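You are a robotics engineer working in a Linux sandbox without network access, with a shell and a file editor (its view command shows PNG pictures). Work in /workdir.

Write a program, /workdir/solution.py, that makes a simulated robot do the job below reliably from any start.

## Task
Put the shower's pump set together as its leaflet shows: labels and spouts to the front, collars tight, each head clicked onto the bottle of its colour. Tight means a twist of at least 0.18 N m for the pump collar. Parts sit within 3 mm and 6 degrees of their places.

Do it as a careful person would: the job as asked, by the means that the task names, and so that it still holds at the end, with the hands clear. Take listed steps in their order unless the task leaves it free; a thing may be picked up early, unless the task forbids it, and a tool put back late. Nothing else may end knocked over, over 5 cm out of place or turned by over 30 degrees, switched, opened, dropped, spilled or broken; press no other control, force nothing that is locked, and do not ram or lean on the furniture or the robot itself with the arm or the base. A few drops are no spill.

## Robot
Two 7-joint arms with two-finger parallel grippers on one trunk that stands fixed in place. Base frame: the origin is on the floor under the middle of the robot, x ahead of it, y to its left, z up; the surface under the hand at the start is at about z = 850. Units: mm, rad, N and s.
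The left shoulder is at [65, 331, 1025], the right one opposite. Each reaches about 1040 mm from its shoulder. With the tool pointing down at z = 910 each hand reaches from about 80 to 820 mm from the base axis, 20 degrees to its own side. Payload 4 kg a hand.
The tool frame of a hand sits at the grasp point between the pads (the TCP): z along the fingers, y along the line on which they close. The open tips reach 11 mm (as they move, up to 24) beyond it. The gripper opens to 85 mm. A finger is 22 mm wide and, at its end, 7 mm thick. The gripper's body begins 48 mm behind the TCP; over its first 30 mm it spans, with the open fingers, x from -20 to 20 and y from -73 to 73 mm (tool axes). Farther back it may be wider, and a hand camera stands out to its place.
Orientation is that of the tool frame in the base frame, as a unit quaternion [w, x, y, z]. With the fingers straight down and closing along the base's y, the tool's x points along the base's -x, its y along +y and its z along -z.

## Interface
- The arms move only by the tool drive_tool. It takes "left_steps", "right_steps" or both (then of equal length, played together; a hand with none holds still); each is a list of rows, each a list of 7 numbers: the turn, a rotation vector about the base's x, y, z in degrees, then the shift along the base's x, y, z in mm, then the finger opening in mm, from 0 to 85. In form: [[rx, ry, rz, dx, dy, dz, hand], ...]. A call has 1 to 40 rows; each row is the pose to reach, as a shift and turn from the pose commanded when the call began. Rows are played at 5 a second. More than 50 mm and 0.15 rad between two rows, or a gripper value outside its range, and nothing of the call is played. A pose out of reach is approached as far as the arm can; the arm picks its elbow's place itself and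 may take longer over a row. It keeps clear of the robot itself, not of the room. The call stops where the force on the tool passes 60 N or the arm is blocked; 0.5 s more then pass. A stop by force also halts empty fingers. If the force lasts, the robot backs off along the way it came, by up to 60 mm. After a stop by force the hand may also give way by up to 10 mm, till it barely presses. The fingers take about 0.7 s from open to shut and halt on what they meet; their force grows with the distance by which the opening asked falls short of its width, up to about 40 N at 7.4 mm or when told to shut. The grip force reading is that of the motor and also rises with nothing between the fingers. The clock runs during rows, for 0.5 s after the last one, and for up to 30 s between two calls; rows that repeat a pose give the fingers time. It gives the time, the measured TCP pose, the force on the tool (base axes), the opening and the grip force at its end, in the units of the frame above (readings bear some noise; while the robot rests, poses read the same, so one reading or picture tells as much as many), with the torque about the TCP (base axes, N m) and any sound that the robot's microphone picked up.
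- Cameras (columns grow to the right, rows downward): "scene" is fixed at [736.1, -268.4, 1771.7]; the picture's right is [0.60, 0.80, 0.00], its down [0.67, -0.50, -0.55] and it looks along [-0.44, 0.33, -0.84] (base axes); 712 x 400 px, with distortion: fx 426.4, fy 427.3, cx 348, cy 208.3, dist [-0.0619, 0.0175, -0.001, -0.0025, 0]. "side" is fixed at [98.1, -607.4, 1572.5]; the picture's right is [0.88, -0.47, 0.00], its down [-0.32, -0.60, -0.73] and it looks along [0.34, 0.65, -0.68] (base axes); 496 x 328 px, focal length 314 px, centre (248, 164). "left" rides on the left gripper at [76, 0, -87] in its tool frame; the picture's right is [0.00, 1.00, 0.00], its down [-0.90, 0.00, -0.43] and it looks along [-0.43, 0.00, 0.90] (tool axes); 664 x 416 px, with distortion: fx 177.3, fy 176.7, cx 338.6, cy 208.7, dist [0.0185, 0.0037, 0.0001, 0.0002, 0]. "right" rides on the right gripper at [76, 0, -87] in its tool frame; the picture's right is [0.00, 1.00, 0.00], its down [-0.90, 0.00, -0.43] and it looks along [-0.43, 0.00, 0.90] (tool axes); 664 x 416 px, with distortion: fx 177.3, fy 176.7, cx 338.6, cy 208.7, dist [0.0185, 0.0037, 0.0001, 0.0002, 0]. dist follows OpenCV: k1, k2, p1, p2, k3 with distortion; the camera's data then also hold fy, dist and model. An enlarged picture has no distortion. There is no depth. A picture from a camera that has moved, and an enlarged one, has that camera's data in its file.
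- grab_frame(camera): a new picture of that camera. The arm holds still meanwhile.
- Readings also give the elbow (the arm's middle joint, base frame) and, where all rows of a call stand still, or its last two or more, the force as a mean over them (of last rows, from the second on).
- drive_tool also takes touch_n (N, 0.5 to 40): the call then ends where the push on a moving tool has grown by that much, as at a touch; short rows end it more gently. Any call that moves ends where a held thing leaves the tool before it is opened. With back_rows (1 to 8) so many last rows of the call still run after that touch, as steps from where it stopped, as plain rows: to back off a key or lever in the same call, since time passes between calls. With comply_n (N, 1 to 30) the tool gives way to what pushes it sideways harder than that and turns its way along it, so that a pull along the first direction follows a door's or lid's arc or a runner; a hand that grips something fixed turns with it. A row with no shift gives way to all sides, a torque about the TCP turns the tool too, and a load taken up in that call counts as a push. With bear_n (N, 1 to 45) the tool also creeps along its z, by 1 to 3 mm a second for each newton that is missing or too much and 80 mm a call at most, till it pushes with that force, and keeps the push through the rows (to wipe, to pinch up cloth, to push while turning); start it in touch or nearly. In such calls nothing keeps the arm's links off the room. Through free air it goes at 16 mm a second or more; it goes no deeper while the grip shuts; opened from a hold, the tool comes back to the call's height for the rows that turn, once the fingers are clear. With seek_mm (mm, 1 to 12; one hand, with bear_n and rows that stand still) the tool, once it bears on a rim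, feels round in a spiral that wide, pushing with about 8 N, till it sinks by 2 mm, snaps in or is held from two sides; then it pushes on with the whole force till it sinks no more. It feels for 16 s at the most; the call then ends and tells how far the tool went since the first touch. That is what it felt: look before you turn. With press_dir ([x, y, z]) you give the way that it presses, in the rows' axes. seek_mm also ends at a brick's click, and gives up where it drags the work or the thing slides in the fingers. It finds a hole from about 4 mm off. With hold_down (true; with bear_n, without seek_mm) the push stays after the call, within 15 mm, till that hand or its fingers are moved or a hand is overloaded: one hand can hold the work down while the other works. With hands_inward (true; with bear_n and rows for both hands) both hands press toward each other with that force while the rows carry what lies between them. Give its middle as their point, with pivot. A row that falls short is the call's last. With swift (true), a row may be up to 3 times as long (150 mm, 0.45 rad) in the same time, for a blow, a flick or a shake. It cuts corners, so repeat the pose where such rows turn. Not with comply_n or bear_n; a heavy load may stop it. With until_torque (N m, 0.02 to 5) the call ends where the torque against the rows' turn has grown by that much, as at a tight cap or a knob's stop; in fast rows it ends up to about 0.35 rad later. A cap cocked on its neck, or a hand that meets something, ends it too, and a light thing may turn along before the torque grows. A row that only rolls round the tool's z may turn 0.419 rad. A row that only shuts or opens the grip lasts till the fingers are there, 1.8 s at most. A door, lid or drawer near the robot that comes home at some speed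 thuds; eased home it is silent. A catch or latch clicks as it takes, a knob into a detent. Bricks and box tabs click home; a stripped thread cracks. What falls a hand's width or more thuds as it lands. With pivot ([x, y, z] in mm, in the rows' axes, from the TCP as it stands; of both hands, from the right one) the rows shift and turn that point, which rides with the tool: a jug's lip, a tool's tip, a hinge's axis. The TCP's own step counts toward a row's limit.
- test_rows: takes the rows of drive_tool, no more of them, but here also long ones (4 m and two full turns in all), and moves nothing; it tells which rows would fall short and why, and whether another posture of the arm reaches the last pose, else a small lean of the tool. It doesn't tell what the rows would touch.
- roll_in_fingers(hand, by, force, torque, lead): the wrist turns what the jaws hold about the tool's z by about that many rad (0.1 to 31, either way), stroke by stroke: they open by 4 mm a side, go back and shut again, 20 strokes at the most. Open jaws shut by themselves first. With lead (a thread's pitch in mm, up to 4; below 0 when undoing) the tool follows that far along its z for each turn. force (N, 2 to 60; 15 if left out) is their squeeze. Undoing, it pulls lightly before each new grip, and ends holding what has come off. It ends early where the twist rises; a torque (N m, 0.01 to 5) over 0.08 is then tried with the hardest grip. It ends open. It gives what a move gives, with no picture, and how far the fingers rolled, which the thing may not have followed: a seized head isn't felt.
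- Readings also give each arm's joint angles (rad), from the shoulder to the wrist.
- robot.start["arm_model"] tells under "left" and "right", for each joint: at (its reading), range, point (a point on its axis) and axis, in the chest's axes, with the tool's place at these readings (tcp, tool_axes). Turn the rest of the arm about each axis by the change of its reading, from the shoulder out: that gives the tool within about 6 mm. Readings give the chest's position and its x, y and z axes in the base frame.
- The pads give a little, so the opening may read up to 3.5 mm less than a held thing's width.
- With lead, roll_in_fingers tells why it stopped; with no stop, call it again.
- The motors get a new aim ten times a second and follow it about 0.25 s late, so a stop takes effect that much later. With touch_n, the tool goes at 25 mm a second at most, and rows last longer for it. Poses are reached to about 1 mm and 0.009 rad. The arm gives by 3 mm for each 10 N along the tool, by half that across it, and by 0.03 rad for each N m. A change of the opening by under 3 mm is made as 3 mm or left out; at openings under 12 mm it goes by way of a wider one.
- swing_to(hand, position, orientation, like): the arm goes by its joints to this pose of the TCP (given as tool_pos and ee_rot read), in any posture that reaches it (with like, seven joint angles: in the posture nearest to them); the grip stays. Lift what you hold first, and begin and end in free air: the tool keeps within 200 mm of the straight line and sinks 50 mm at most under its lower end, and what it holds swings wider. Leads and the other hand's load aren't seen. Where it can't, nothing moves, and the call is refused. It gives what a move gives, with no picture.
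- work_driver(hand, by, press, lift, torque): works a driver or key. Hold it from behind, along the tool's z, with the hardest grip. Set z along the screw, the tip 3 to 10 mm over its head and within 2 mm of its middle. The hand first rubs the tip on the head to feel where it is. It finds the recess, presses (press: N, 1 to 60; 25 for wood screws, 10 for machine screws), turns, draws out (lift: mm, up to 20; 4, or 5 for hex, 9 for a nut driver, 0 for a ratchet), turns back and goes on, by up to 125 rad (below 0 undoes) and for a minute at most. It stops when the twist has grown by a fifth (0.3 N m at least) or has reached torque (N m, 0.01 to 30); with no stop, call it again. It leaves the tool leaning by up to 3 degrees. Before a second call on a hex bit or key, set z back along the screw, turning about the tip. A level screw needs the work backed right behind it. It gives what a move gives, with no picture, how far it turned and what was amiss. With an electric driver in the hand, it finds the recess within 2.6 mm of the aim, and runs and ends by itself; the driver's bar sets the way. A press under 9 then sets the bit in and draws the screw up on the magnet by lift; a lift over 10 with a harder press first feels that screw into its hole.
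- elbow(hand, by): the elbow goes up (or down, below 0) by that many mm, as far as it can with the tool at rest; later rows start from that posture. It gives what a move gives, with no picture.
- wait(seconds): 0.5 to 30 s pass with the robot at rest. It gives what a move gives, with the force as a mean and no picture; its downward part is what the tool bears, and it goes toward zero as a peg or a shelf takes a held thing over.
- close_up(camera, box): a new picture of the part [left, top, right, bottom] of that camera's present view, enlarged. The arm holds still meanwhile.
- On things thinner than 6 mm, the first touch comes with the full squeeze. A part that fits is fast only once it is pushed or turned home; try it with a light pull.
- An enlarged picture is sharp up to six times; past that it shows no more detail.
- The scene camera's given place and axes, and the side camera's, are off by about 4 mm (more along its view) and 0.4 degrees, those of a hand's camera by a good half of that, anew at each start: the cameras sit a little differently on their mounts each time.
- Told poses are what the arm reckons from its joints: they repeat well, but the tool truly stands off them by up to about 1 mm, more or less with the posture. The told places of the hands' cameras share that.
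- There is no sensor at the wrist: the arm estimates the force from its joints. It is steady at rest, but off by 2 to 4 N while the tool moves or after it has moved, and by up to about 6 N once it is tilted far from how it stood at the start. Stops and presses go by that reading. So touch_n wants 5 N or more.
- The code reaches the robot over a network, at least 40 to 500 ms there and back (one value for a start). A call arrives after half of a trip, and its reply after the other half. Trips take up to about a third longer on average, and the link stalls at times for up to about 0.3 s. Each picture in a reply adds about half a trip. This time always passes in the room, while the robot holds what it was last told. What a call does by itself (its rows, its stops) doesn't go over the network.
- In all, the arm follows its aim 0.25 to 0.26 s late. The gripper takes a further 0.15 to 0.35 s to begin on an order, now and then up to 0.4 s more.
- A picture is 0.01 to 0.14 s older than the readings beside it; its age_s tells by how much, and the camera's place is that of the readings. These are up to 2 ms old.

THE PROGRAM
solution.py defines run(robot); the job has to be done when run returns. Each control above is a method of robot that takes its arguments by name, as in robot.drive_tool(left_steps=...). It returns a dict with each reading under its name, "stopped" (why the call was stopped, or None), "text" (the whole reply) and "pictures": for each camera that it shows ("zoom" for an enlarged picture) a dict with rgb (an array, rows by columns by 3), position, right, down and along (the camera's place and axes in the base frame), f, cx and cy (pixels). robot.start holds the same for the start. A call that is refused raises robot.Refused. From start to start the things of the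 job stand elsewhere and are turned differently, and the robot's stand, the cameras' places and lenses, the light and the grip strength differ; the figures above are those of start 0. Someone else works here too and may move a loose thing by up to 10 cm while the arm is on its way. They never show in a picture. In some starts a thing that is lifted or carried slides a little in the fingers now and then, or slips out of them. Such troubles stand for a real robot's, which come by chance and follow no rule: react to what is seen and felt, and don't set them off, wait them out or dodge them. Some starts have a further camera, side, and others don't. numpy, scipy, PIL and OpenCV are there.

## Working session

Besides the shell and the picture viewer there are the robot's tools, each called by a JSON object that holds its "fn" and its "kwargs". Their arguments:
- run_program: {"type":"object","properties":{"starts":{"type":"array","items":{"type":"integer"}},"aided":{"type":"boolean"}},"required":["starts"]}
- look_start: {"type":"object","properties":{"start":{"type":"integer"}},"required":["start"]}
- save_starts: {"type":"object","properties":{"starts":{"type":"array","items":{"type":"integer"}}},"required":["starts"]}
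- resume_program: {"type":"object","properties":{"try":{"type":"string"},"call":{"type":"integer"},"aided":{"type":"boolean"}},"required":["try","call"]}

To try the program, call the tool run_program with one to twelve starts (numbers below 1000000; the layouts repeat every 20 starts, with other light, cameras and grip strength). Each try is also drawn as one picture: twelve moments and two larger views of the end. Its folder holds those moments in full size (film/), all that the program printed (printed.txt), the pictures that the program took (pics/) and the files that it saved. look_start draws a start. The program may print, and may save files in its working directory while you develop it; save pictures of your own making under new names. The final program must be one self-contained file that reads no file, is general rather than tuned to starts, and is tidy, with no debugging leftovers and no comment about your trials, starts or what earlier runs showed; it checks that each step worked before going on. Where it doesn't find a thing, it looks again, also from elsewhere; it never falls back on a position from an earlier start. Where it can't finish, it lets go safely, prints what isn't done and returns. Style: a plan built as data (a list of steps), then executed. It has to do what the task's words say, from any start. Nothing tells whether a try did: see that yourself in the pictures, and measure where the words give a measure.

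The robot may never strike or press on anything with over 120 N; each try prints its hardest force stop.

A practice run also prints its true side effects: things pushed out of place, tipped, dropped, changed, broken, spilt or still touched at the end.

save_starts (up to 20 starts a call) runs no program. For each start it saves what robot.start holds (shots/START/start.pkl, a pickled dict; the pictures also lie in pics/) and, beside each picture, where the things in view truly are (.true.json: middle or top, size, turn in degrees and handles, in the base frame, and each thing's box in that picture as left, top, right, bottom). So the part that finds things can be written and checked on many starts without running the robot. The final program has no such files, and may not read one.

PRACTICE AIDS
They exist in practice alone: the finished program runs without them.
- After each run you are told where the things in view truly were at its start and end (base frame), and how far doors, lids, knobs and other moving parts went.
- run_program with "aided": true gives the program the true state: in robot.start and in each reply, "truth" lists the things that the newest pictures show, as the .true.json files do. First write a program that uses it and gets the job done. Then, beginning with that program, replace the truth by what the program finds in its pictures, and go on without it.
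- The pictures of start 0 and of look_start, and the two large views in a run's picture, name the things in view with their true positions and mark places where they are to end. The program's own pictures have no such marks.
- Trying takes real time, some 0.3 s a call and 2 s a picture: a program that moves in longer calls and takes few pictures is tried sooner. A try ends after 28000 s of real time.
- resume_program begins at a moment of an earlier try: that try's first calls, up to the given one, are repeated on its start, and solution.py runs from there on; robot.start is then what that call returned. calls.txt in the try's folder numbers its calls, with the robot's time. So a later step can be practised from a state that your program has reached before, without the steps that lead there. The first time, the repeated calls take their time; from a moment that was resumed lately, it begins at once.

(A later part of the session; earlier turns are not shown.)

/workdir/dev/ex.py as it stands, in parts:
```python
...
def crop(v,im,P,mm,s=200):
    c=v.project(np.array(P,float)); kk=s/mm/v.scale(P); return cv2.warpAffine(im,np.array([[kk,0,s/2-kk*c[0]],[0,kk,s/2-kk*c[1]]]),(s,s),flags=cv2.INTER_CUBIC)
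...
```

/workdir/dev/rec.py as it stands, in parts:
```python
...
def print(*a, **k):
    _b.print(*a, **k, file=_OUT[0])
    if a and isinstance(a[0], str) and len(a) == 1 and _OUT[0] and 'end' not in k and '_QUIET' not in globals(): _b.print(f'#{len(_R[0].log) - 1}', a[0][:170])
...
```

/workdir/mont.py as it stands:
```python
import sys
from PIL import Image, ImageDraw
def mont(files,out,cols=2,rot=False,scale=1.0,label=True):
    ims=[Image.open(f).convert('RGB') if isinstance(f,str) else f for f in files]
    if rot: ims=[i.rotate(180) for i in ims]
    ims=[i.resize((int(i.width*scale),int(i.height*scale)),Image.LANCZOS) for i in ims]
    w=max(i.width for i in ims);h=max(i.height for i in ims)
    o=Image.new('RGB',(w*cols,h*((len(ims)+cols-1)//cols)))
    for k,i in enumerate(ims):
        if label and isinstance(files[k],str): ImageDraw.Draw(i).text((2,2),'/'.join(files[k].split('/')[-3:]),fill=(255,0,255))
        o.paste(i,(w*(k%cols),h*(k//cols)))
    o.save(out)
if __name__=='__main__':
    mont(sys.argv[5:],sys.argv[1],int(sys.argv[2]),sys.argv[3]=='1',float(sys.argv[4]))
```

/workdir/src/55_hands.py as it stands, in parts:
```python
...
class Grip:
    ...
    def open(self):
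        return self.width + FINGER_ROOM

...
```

View /workdir/v/a.png

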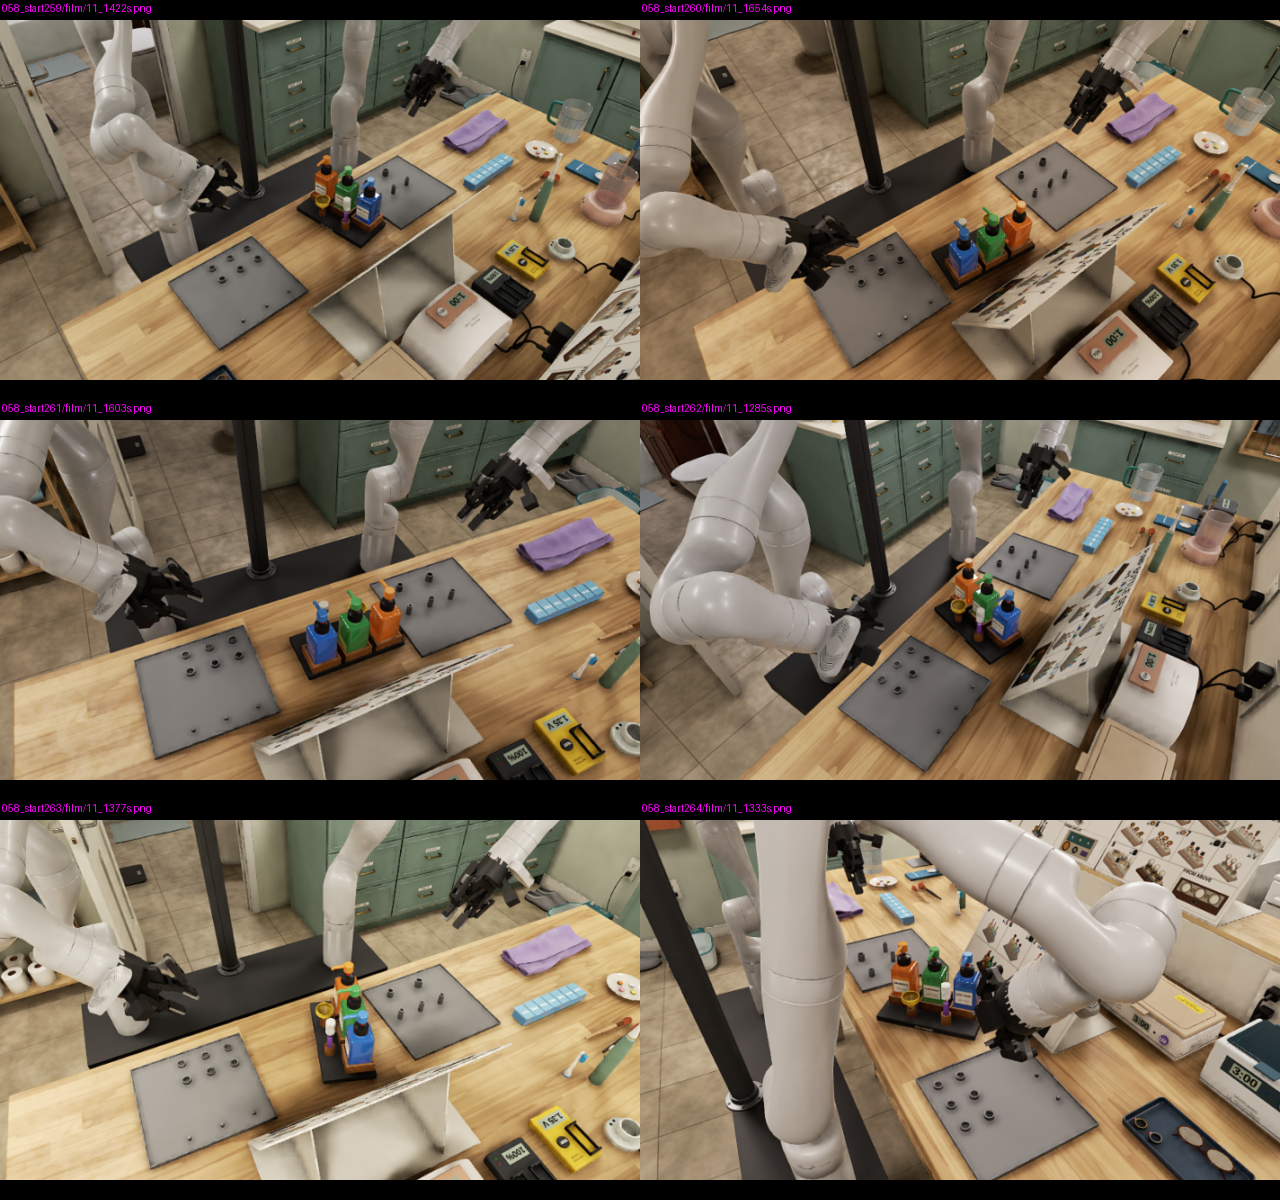

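View /workdir/v/b.png

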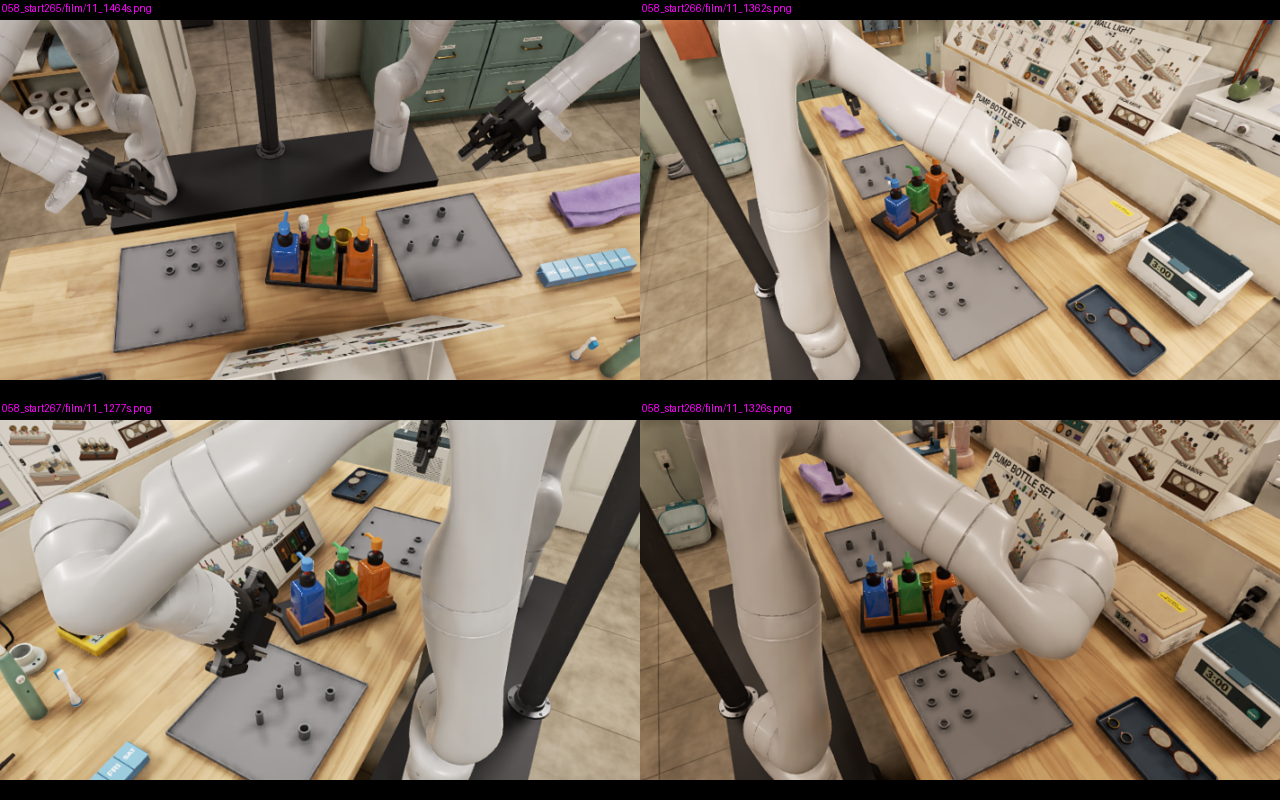

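```bash
cd /workdir && for s in 260 261; do echo == $s; ls runs/058_start$s/pics | grep -c png; ls runs/058_start$s/pics | grep png | tr '\n' ' ' | cut -c1-4000; echo; done; head -n 20 runs/058_start260/calls.txt; grep -n "def check_\|def verify\|def bore\|spring" solution.py | head -60
```

```text
== 260
228
000_left.png 000_right.png 000_scene.png 000_side.png 008_zoom.png 009_zoom.png 010_zoom.png 011_zoom.png 015_zoom.png 016_zoom.png 020_zoom.png 021_zoom.png 023_zoom.png 024_zoom.png 027_zoom.png 034_zoom.png 035_zoom.png 039_zoom.png 040_zoom.png 042_zoom.png 043_zoom.png 046_zoom.png 048_zoom.png 049_zoom.png 053_zoom.png 054_zoom.png 056_zoom.png 057_zoom.png 061_zoom.png 062_zoom.png 064_zoom.png 066_zoom.png 068_zoom.png 069_zoom.png 073_zoom.png 083_zoom.png 084_zoom.png 086_zoom.png 087_zoom.png 090_zoom.png 091_zoom.png 095_zoom.png 097_zoom.png 100_zoom.png 105_zoom.png 109_zoom.png 116_zoom.png 117_zoom.png 119_zoom.png 120_zoom.png 129_zoom.png 130_zoom.png 138_zoom.png 139_zoom.png 146_zoom.png 147_zoom.png 154_zoom.png 155_zoom.png 164_zoom.png 165_zoom.png 171_zoom.png 172_zoom.png 176_zoom.png 184_zoom.png 185_zoom.png 188_zoom.png 189_zoom.png 191_zoom.png 192_zoom.png 196_zoom.png 198_zoom.png 201_zoom.png 205_zoom.png 210_zoom.png 243_zoom.png 244_zoom.png 246_zoom.png 247_zoom.png 251_zoom.png 252_zoom.png 256_zoom.png 258_zoom.png 261_zoom.png 266_zoom.png 270_zoom.png 276_zoom.png 277_zoom.png 279_zoom.png 280_zoom.png 288_zoom.png 289_zoom.png 292_zoom.png 298_zoom.png 299_zoom.png 301_zoom.png 302_zoom.png 313_zoom.png 314_zoom.png 321_zoom.png 322_zoom.png 325_zoom.png 332_zoom.png 333_zoom.png 335_zoom.png 336_zoom.png 343_zoom.png 344_zoom.png 347_zoom.png 354_zoom.png 355_zoom.png 357_zoom.png 358_zoom.png 368_zoom.png 369_zoom.png 372_zoom.png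 379_zoom.png 380_zoom.png 382_zoom.png 383_zoom.png 391_zoom.png 392_zoom.png 399_zoom.png 405_zoom.png 406_zoom.png 408_zoom.png 409_zoom.png 416_zoom.png 420_zoom.png 427_zoom.png 428_zoom.png 430_zoom.png 431_zoom.png 442_zoom.png 446_zoom.png 452_zoom.png 453_zoom.png 456_zoom.png 457_zoom.png 468_zoom.png 472_zoom.png 478_zoom.png 479_zoom.png 481_zoom.png 482_zoom.png 491_zoom.png 492_zoom.png 496_zoom.png 502_zoom.png 503_zoom.png 505_zoom.png 506_zoom.png 514_zoom.png 515_zoom.png 519_zoom.png 526_zoom.png 527_zoom.png 529_zoom.png 530_zoom.png 537_zoom.png 538_zoom.png 542_zoom.png 548_zoom.png 549_zoom.png 551_zoom.png 552_zoom.png 559_zoom.png 560_zoom.png 569_zoom.png 570_zoom.png 575_zoom.png 582_zoom.png 583_zoom.png 585_zoom.png 586_zoom.png 593_zoom.png 594_zoom.png 603_zoom.png 604_zoom.png 609_zoom.png 615_zoom.png 616_zoom.png 618_zoom.png 619_zoom.png 628_zoom.png 629_zoom.png 638_zoom.png 639_zoom.png 644_zoom.png 650_zoom.png 651_zoom.png 653_zoom.png 654_zoom.png 663_zoom.png 664_zoom.png 671_zoom.png 672_zoom.png 676_zoom.png 682_zoom.png 683_zoom.png 685_zoom.png 686_zoom.png 695_zoom.png 696_zoom.png 702_zoom.png 703_zoom.png 707_zoom.png 714_zoom.png 715_zoom.png 717_zoom.png 718_zoom.png 724_zoom.png 725_zoom.png 731_zoom.png 732_zoom.png 738_zoom.png 744_zoom.png 745_zoom.png 747_zoom.png 748_zoom.png 757_zoom.png 758_zoom.png 764_zoom.png 770_zoom.png 771_zoom.png 773_zoom.png 774_zoom.png 784_zoom.png 785_zoom.png 

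== 261
218
000_left.png 000_right.png 000_scene.png 000_side.png 013_zoom.png 014_zoom.png 015_zoom.png 016_zoom.png 022_zoom.png 023_zoom.png 027_zoom.png 028_zoom.png 031_zoom.png 032_zoom.png 035_zoom.png 039_zoom.png 040_zoom.png 044_zoom.png 045_zoom.png 047_zoom.png 048_zoom.png 051_zoom.png 053_zoom.png 054_zoom.png 058_zoom.png 059_zoom.png 062_zoom.png 063_zoom.png 067_zoom.png 068_zoom.png 070_zoom.png 071_zoom.png 075_zoom.png 076_zoom.png 080_zoom.png 087_zoom.png 088_zoom.png 091_zoom.png 092_zoom.png 099_zoom.png 100_zoom.png 104_zoom.png 113_zoom.png 114_zoom.png 116_zoom.png 117_zoom.png 120_zoom.png 121_zoom.png 125_zoom.png 127_zoom.png 130_zoom.png 134_zoom.png 138_zoom.png 145_zoom.png 146_zoom.png 148_zoom.png 149_zoom.png 157_zoom.png 158_zoom.png 161_zoom.png 168_zoom.png 169_zoom.png 171_zoom.png 172_zoom.png 182_zoom.png 183_zoom.png 187_zoom.png 193_zoom.png 194_zoom.png 197_zoom.png 198_zoom.png 204_zoom.png 205_zoom.png 209_zoom.png 215_zoom.png 216_zoom.png 218_zoom.png 219_zoom.png 227_zoom.png 228_zoom.png 231_zoom.png 238_zoom.png 239_zoom.png 241_zoom.png 242_zoom.png 253_zoom.png 254_zoom.png 260_zoom.png 267_zoom.png 268_zoom.png 270_zoom.png 271_zoom.png 278_zoom.png 283_zoom.png 289_zoom.png 290_zoom.png 292_zoom.png 293_zoom.png 305_zoom.png 309_zoom.png 315_zoom.png 316_zoom.png 318_zoom.png 319_zoom.png 327_zoom.png 331_zoom.png 337_zoom.png 338_zoom.png 341_zoom.png 342_zoom.png 348_zoom.png 349_zoom.png 353_zoom.png 360_zoom.png 361_zoom.png 363_zoom.png 364_zoom.png 372_zoom.png 373_zoom.png 377_zoom.png 384_zoom.png 385_zoom.png 387_zoom.png 388_zoom.png 394_zoom.png 395_zoom.png 399_zoom.png 406_zoom.png 407_zoom.png 409_zoom.png 410_zoom.png 420_zoom.png 421_zoom.png 430_zoom.png 431_zoom.png 437_zoom.png 443_zoom.png 444_zoom.png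 446_zoom.png 447_zoom.png 453_zoom.png 454_zoom.png 463_zoom.png 464_zoom.png 469_zoom.png 476_zoom.png 477_zoom.png 479_zoom.png 480_zoom.png 490_zoom.png 491_zoom.png 500_zoom.png 501_zoom.png 506_zoom.png 513_zoom.png 514_zoom.png 516_zoom.png 517_zoom.png 523_zoom.png 524_zoom.png 531_zoom.png 532_zoom.png 538_zoom.png 539_zoom.png 543_zoom.png 550_zoom.png 551_zoom.png 554_zoom.png 556_zoom.png 559_zoom.png 560_zoom.png 563_zoom.png 565_zoom.png 568_zoom.png 572_zoom.png 579_zoom.png 592_zoom.png 593_zoom.png 596_zoom.png 597_zoom.png 600_zoom.png 601_zoom.png 605_zoom.png 607_zoom.png 610_zoom.png 614_zoom.png 619_zoom.png 639_zoom.png 640_zoom.png 642_zoom.png 643_zoom.png 653_zoom.png 654_zoom.png 660_zoom.png 661_zoom.png 667_zoom.png 673_zoom.png 674_zoom.png 676_zoom.png 677_zoom.png 684_zoom.png 685_zoom.png 691_zoom.png 692_zoom.png 697_zoom.png 703_zoom.png 704_zoom.png 706_zoom.png 707_zoom.png 717_zoom.png 718_zoom.png 723_zoom.png 730_zoom.png 731_zoom.png 733_zoom.png 734_zoom.png 740_zoom.png 741_zoom.png 

1 1.6 s drive_tool
2 4.7 s drive_tool
3 7.7 s drive_tool
4 10.8 s drive_tool
5 13.8 s drive_tool
6 14.0 s close_up
7 14.2 s close_up
8 14.4 s close_up
9 14.7 s close_up
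10 18.4 s drive_tool
11 23.1 s drive_tool
12 23.2 s close_up
13 23.4 s close_up
14 27.2 s drive_tool
15 30.6 s drive_tool
16 30.8 s close_up
17 31.0 s close_up
18 34.7 s drive_tool
19 34.8 s close_up
20 35.0 s close_up
787:        return 0.45 if self.kind in ("spring", "brush") else 0.6
845:def new_spring():
846:    return Thing("spring", SPRING, plain("wire", hoops((3, 5), (12, 5), (21, 5)), hoops((3, 11), (21, 11))))
884:        small = [*map(new_head, POCKETS), *(new() for new in (new_collar, new_piston, new_spring) for _ in POCKETS)]
958:        if thing.kind in ("spring", "brush"):
1050:            if thing.kind == "spring" and lean_of(pose) > 90:
1535:    "spring": Grip(11.8, 17, 7, 3),
1546:    "spring": [Grip(11.8, -3.5, 4.5, 3, pitches=(90, 270))],
1557:    "spring": [
1999:        in_hand = np.array([2, 0.5, 2, 0.5, 3, 2 * (part.kind == "head")]) * (0.15 if part.kind == "spring" else 1)
2027:        """Looks down the barrel: its far wall only brightens upward, unless a spring's coils stand before it."""
2038:            raise Trouble("the spring does not show in its barrel")
2042:        if joint.part == "spring":
2304:    springs = [Joint("spring", barrel, (0, 0, 72), 38, 33, 29) for barrel in barrels]
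2312:        (springs, ("insert",)),
```

```bash
cd /workdir && python - <<'E'
from mont import mont
from PIL import Image
for s in (260,261,266,267):
    im=Image.open(f'runs/058_start{s}/film.png'); print(im.size)
ims=[]
for s in (260,261,266,267):
    im=Image.open(f'runs/058_start{s}/film.png').convert('RGB')
    ims.append(im.crop((0,int(im.height*0.55),im.width,im.height)))
mont(ims,'v/a.png',1,False,0.9)
E
```

```text
(1280, 1000)
(1280, 1000)
(1280, 1000)
(1280, 1000)
```

View /workdir/v/a.png

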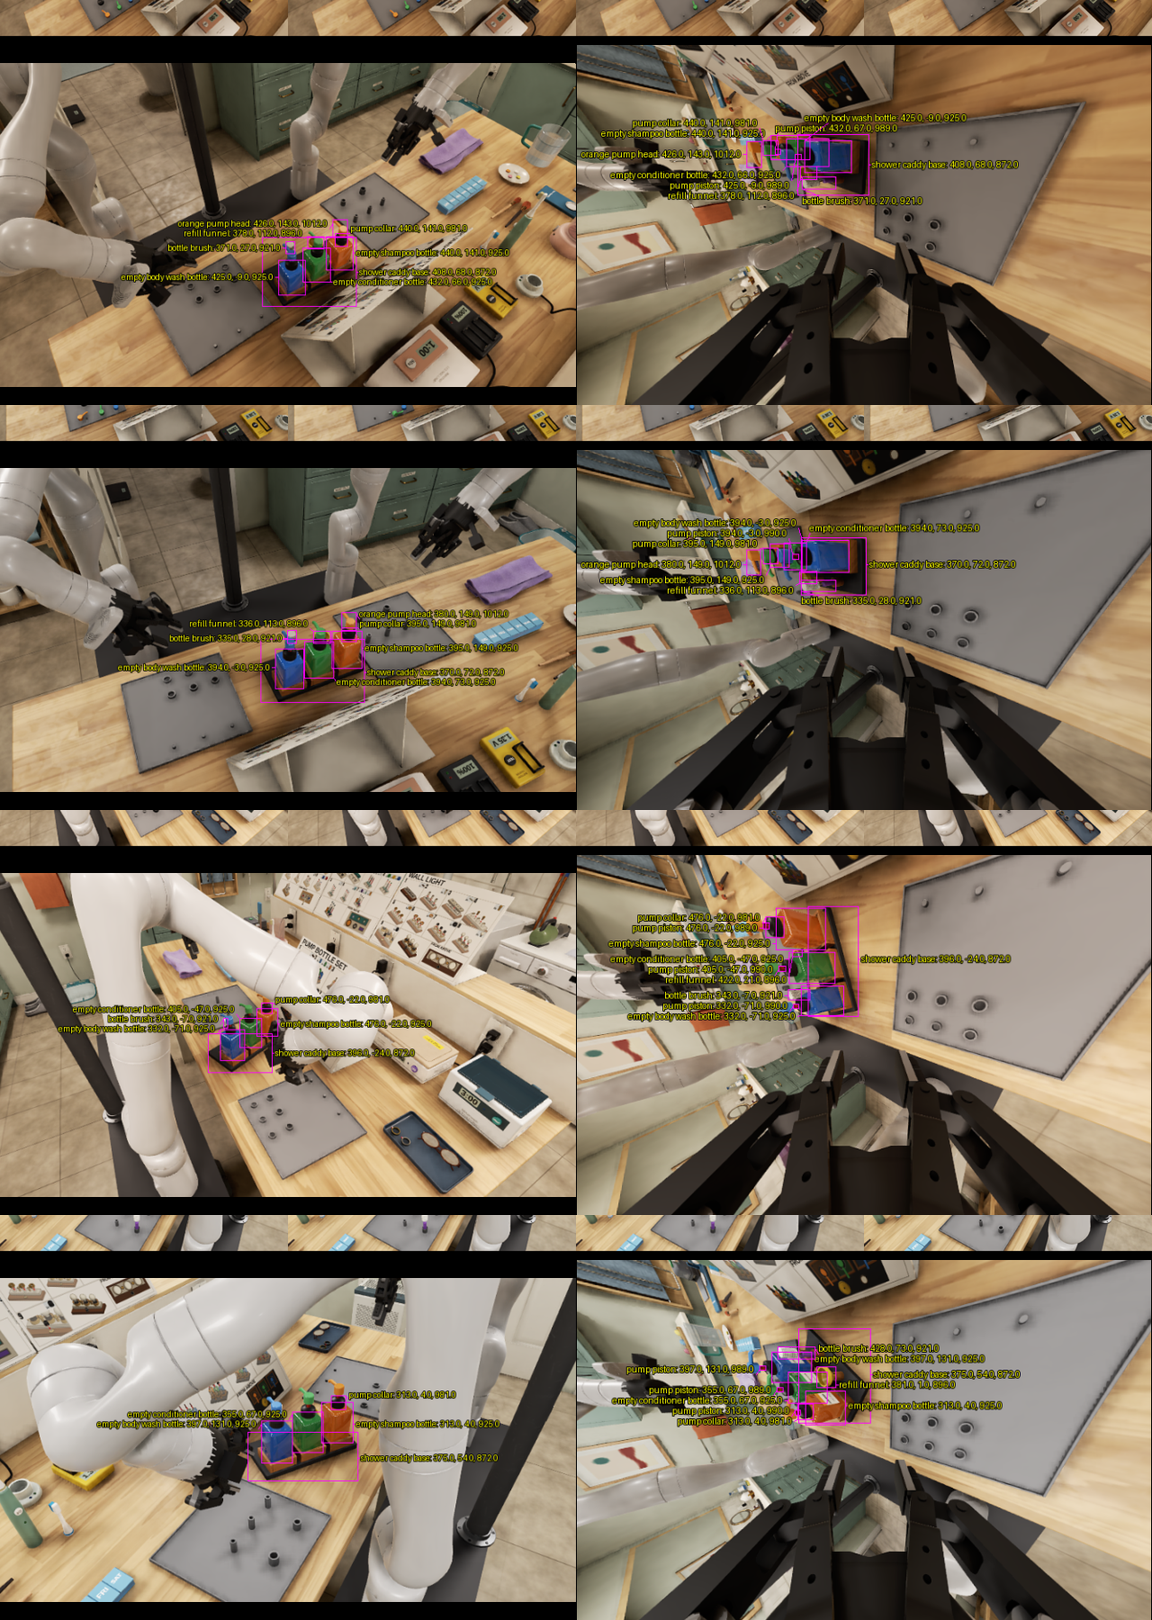

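```bash
cd /workdir && python - <<'E'
from mont import mont
a=[f'runs/058_start260/pics/{n}_zoom.png' for n in (416,420,442,446,468,472)]
b=[f'runs/058_start261/pics/{n}_zoom.png' for n in (278,283,305,309,327,331)]
mont(a+b,'v/a.png',4,False,0.55)
E
```

```text
(no output)
```

View /workdir/v/a.png

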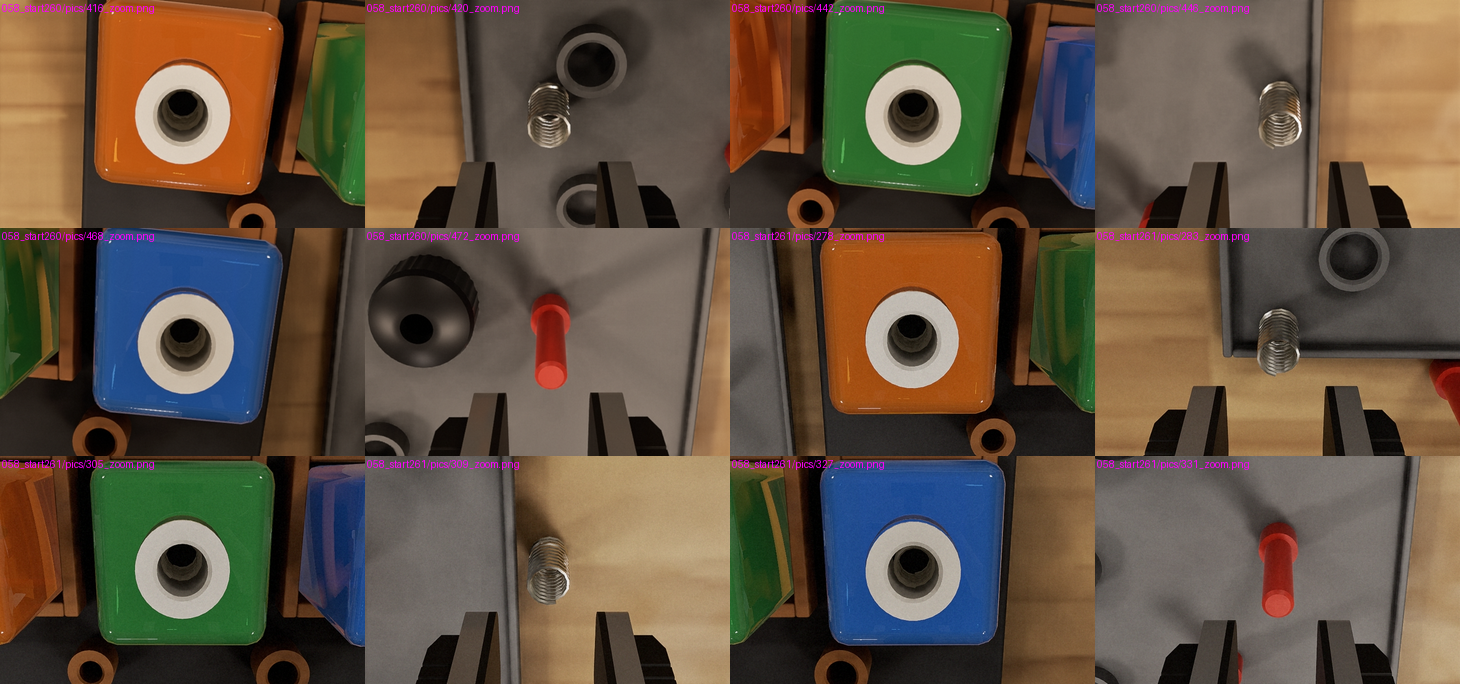

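```bash
cd /workdir && python - <<'E'
from mont import mont
from PIL import Image
import numpy as np
fs=[f'runs/058_start260/pics/{n}_zoom.png' for n in (416,442,468)]+[f'runs/058_start261/pics/{n}_zoom.png' for n in (278,305,327)]
ims=[]
for f in fs:
    im=Image.open(f).convert('RGB').crop((332-65,208-65,332+65,208+65))
    a=(np.asarray(im)/255.)**0.55
    ims.append(Image.fromarray((np.clip(a*1.25,0,1)*255).astype('uint8')))
mont(ims,'v/a.png',3,False,3.2)
E
sed -n 2025,2045p solution.py
```

```text
    def inspect_bore(self, joint):
        """Looks down the barrel: its far wall only brightens upward, unless a spring's coils stand before it."""
        mouth = self.goal(joint, joint.mouth)[:3, 3]
        arm = self.working_arm(mouth)
        off = ((arm.aim @ arm.camera.mount)[:3, 3] - mouth)[:2]
        arm.move(arm.eased(shift(*(22 * unit(off) - off)) @ arm.aim))
        view = arm.look(mouth, 60)
        sides = [shift(*mouth) @ turn(z=heading(mouth - view.eye) + angle) for angle in range(-69, 70, 2)]
        wall = np.array([carry(side, grid([6.5], [0], span(-36, -4, 0.5))) for side in sides])
        sectors = np.mean(np.split(sample(view.rgb.mean(2), view.project(wall)) + 10, 7), 1)
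        dips = (sectors / np.maximum.accumulate(sectors, 1)).min(1)
        if np.sum(dips < 0.82) < 2:
            raise Trouble("the spring does not show in its barrel")
        self.part_of(joint).pose = self.goal(joint)

    def look_in_seat(self, joint):
        if joint.part == "spring":
            self.inspect_bore(joint)
        else:
            self.inspect(joint, joint.rest)
```

View /workdir/v/a.png

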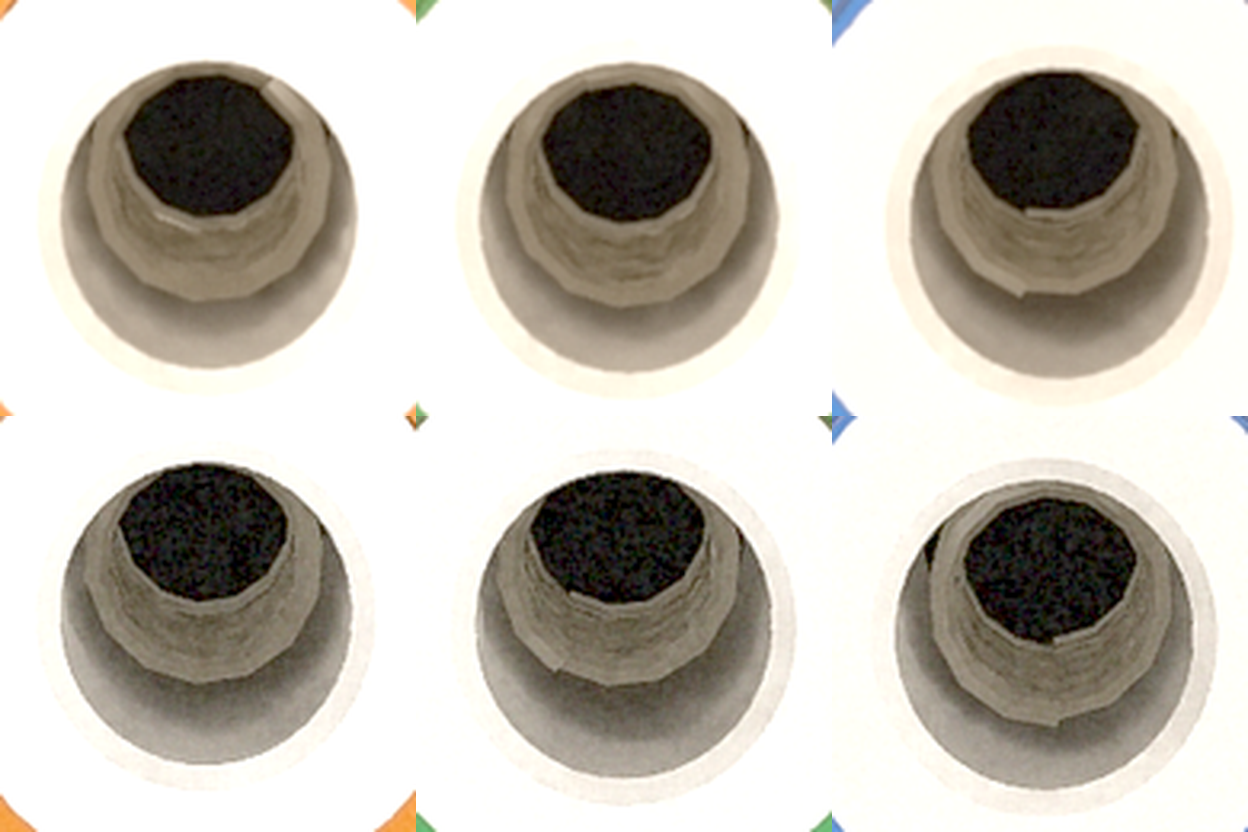

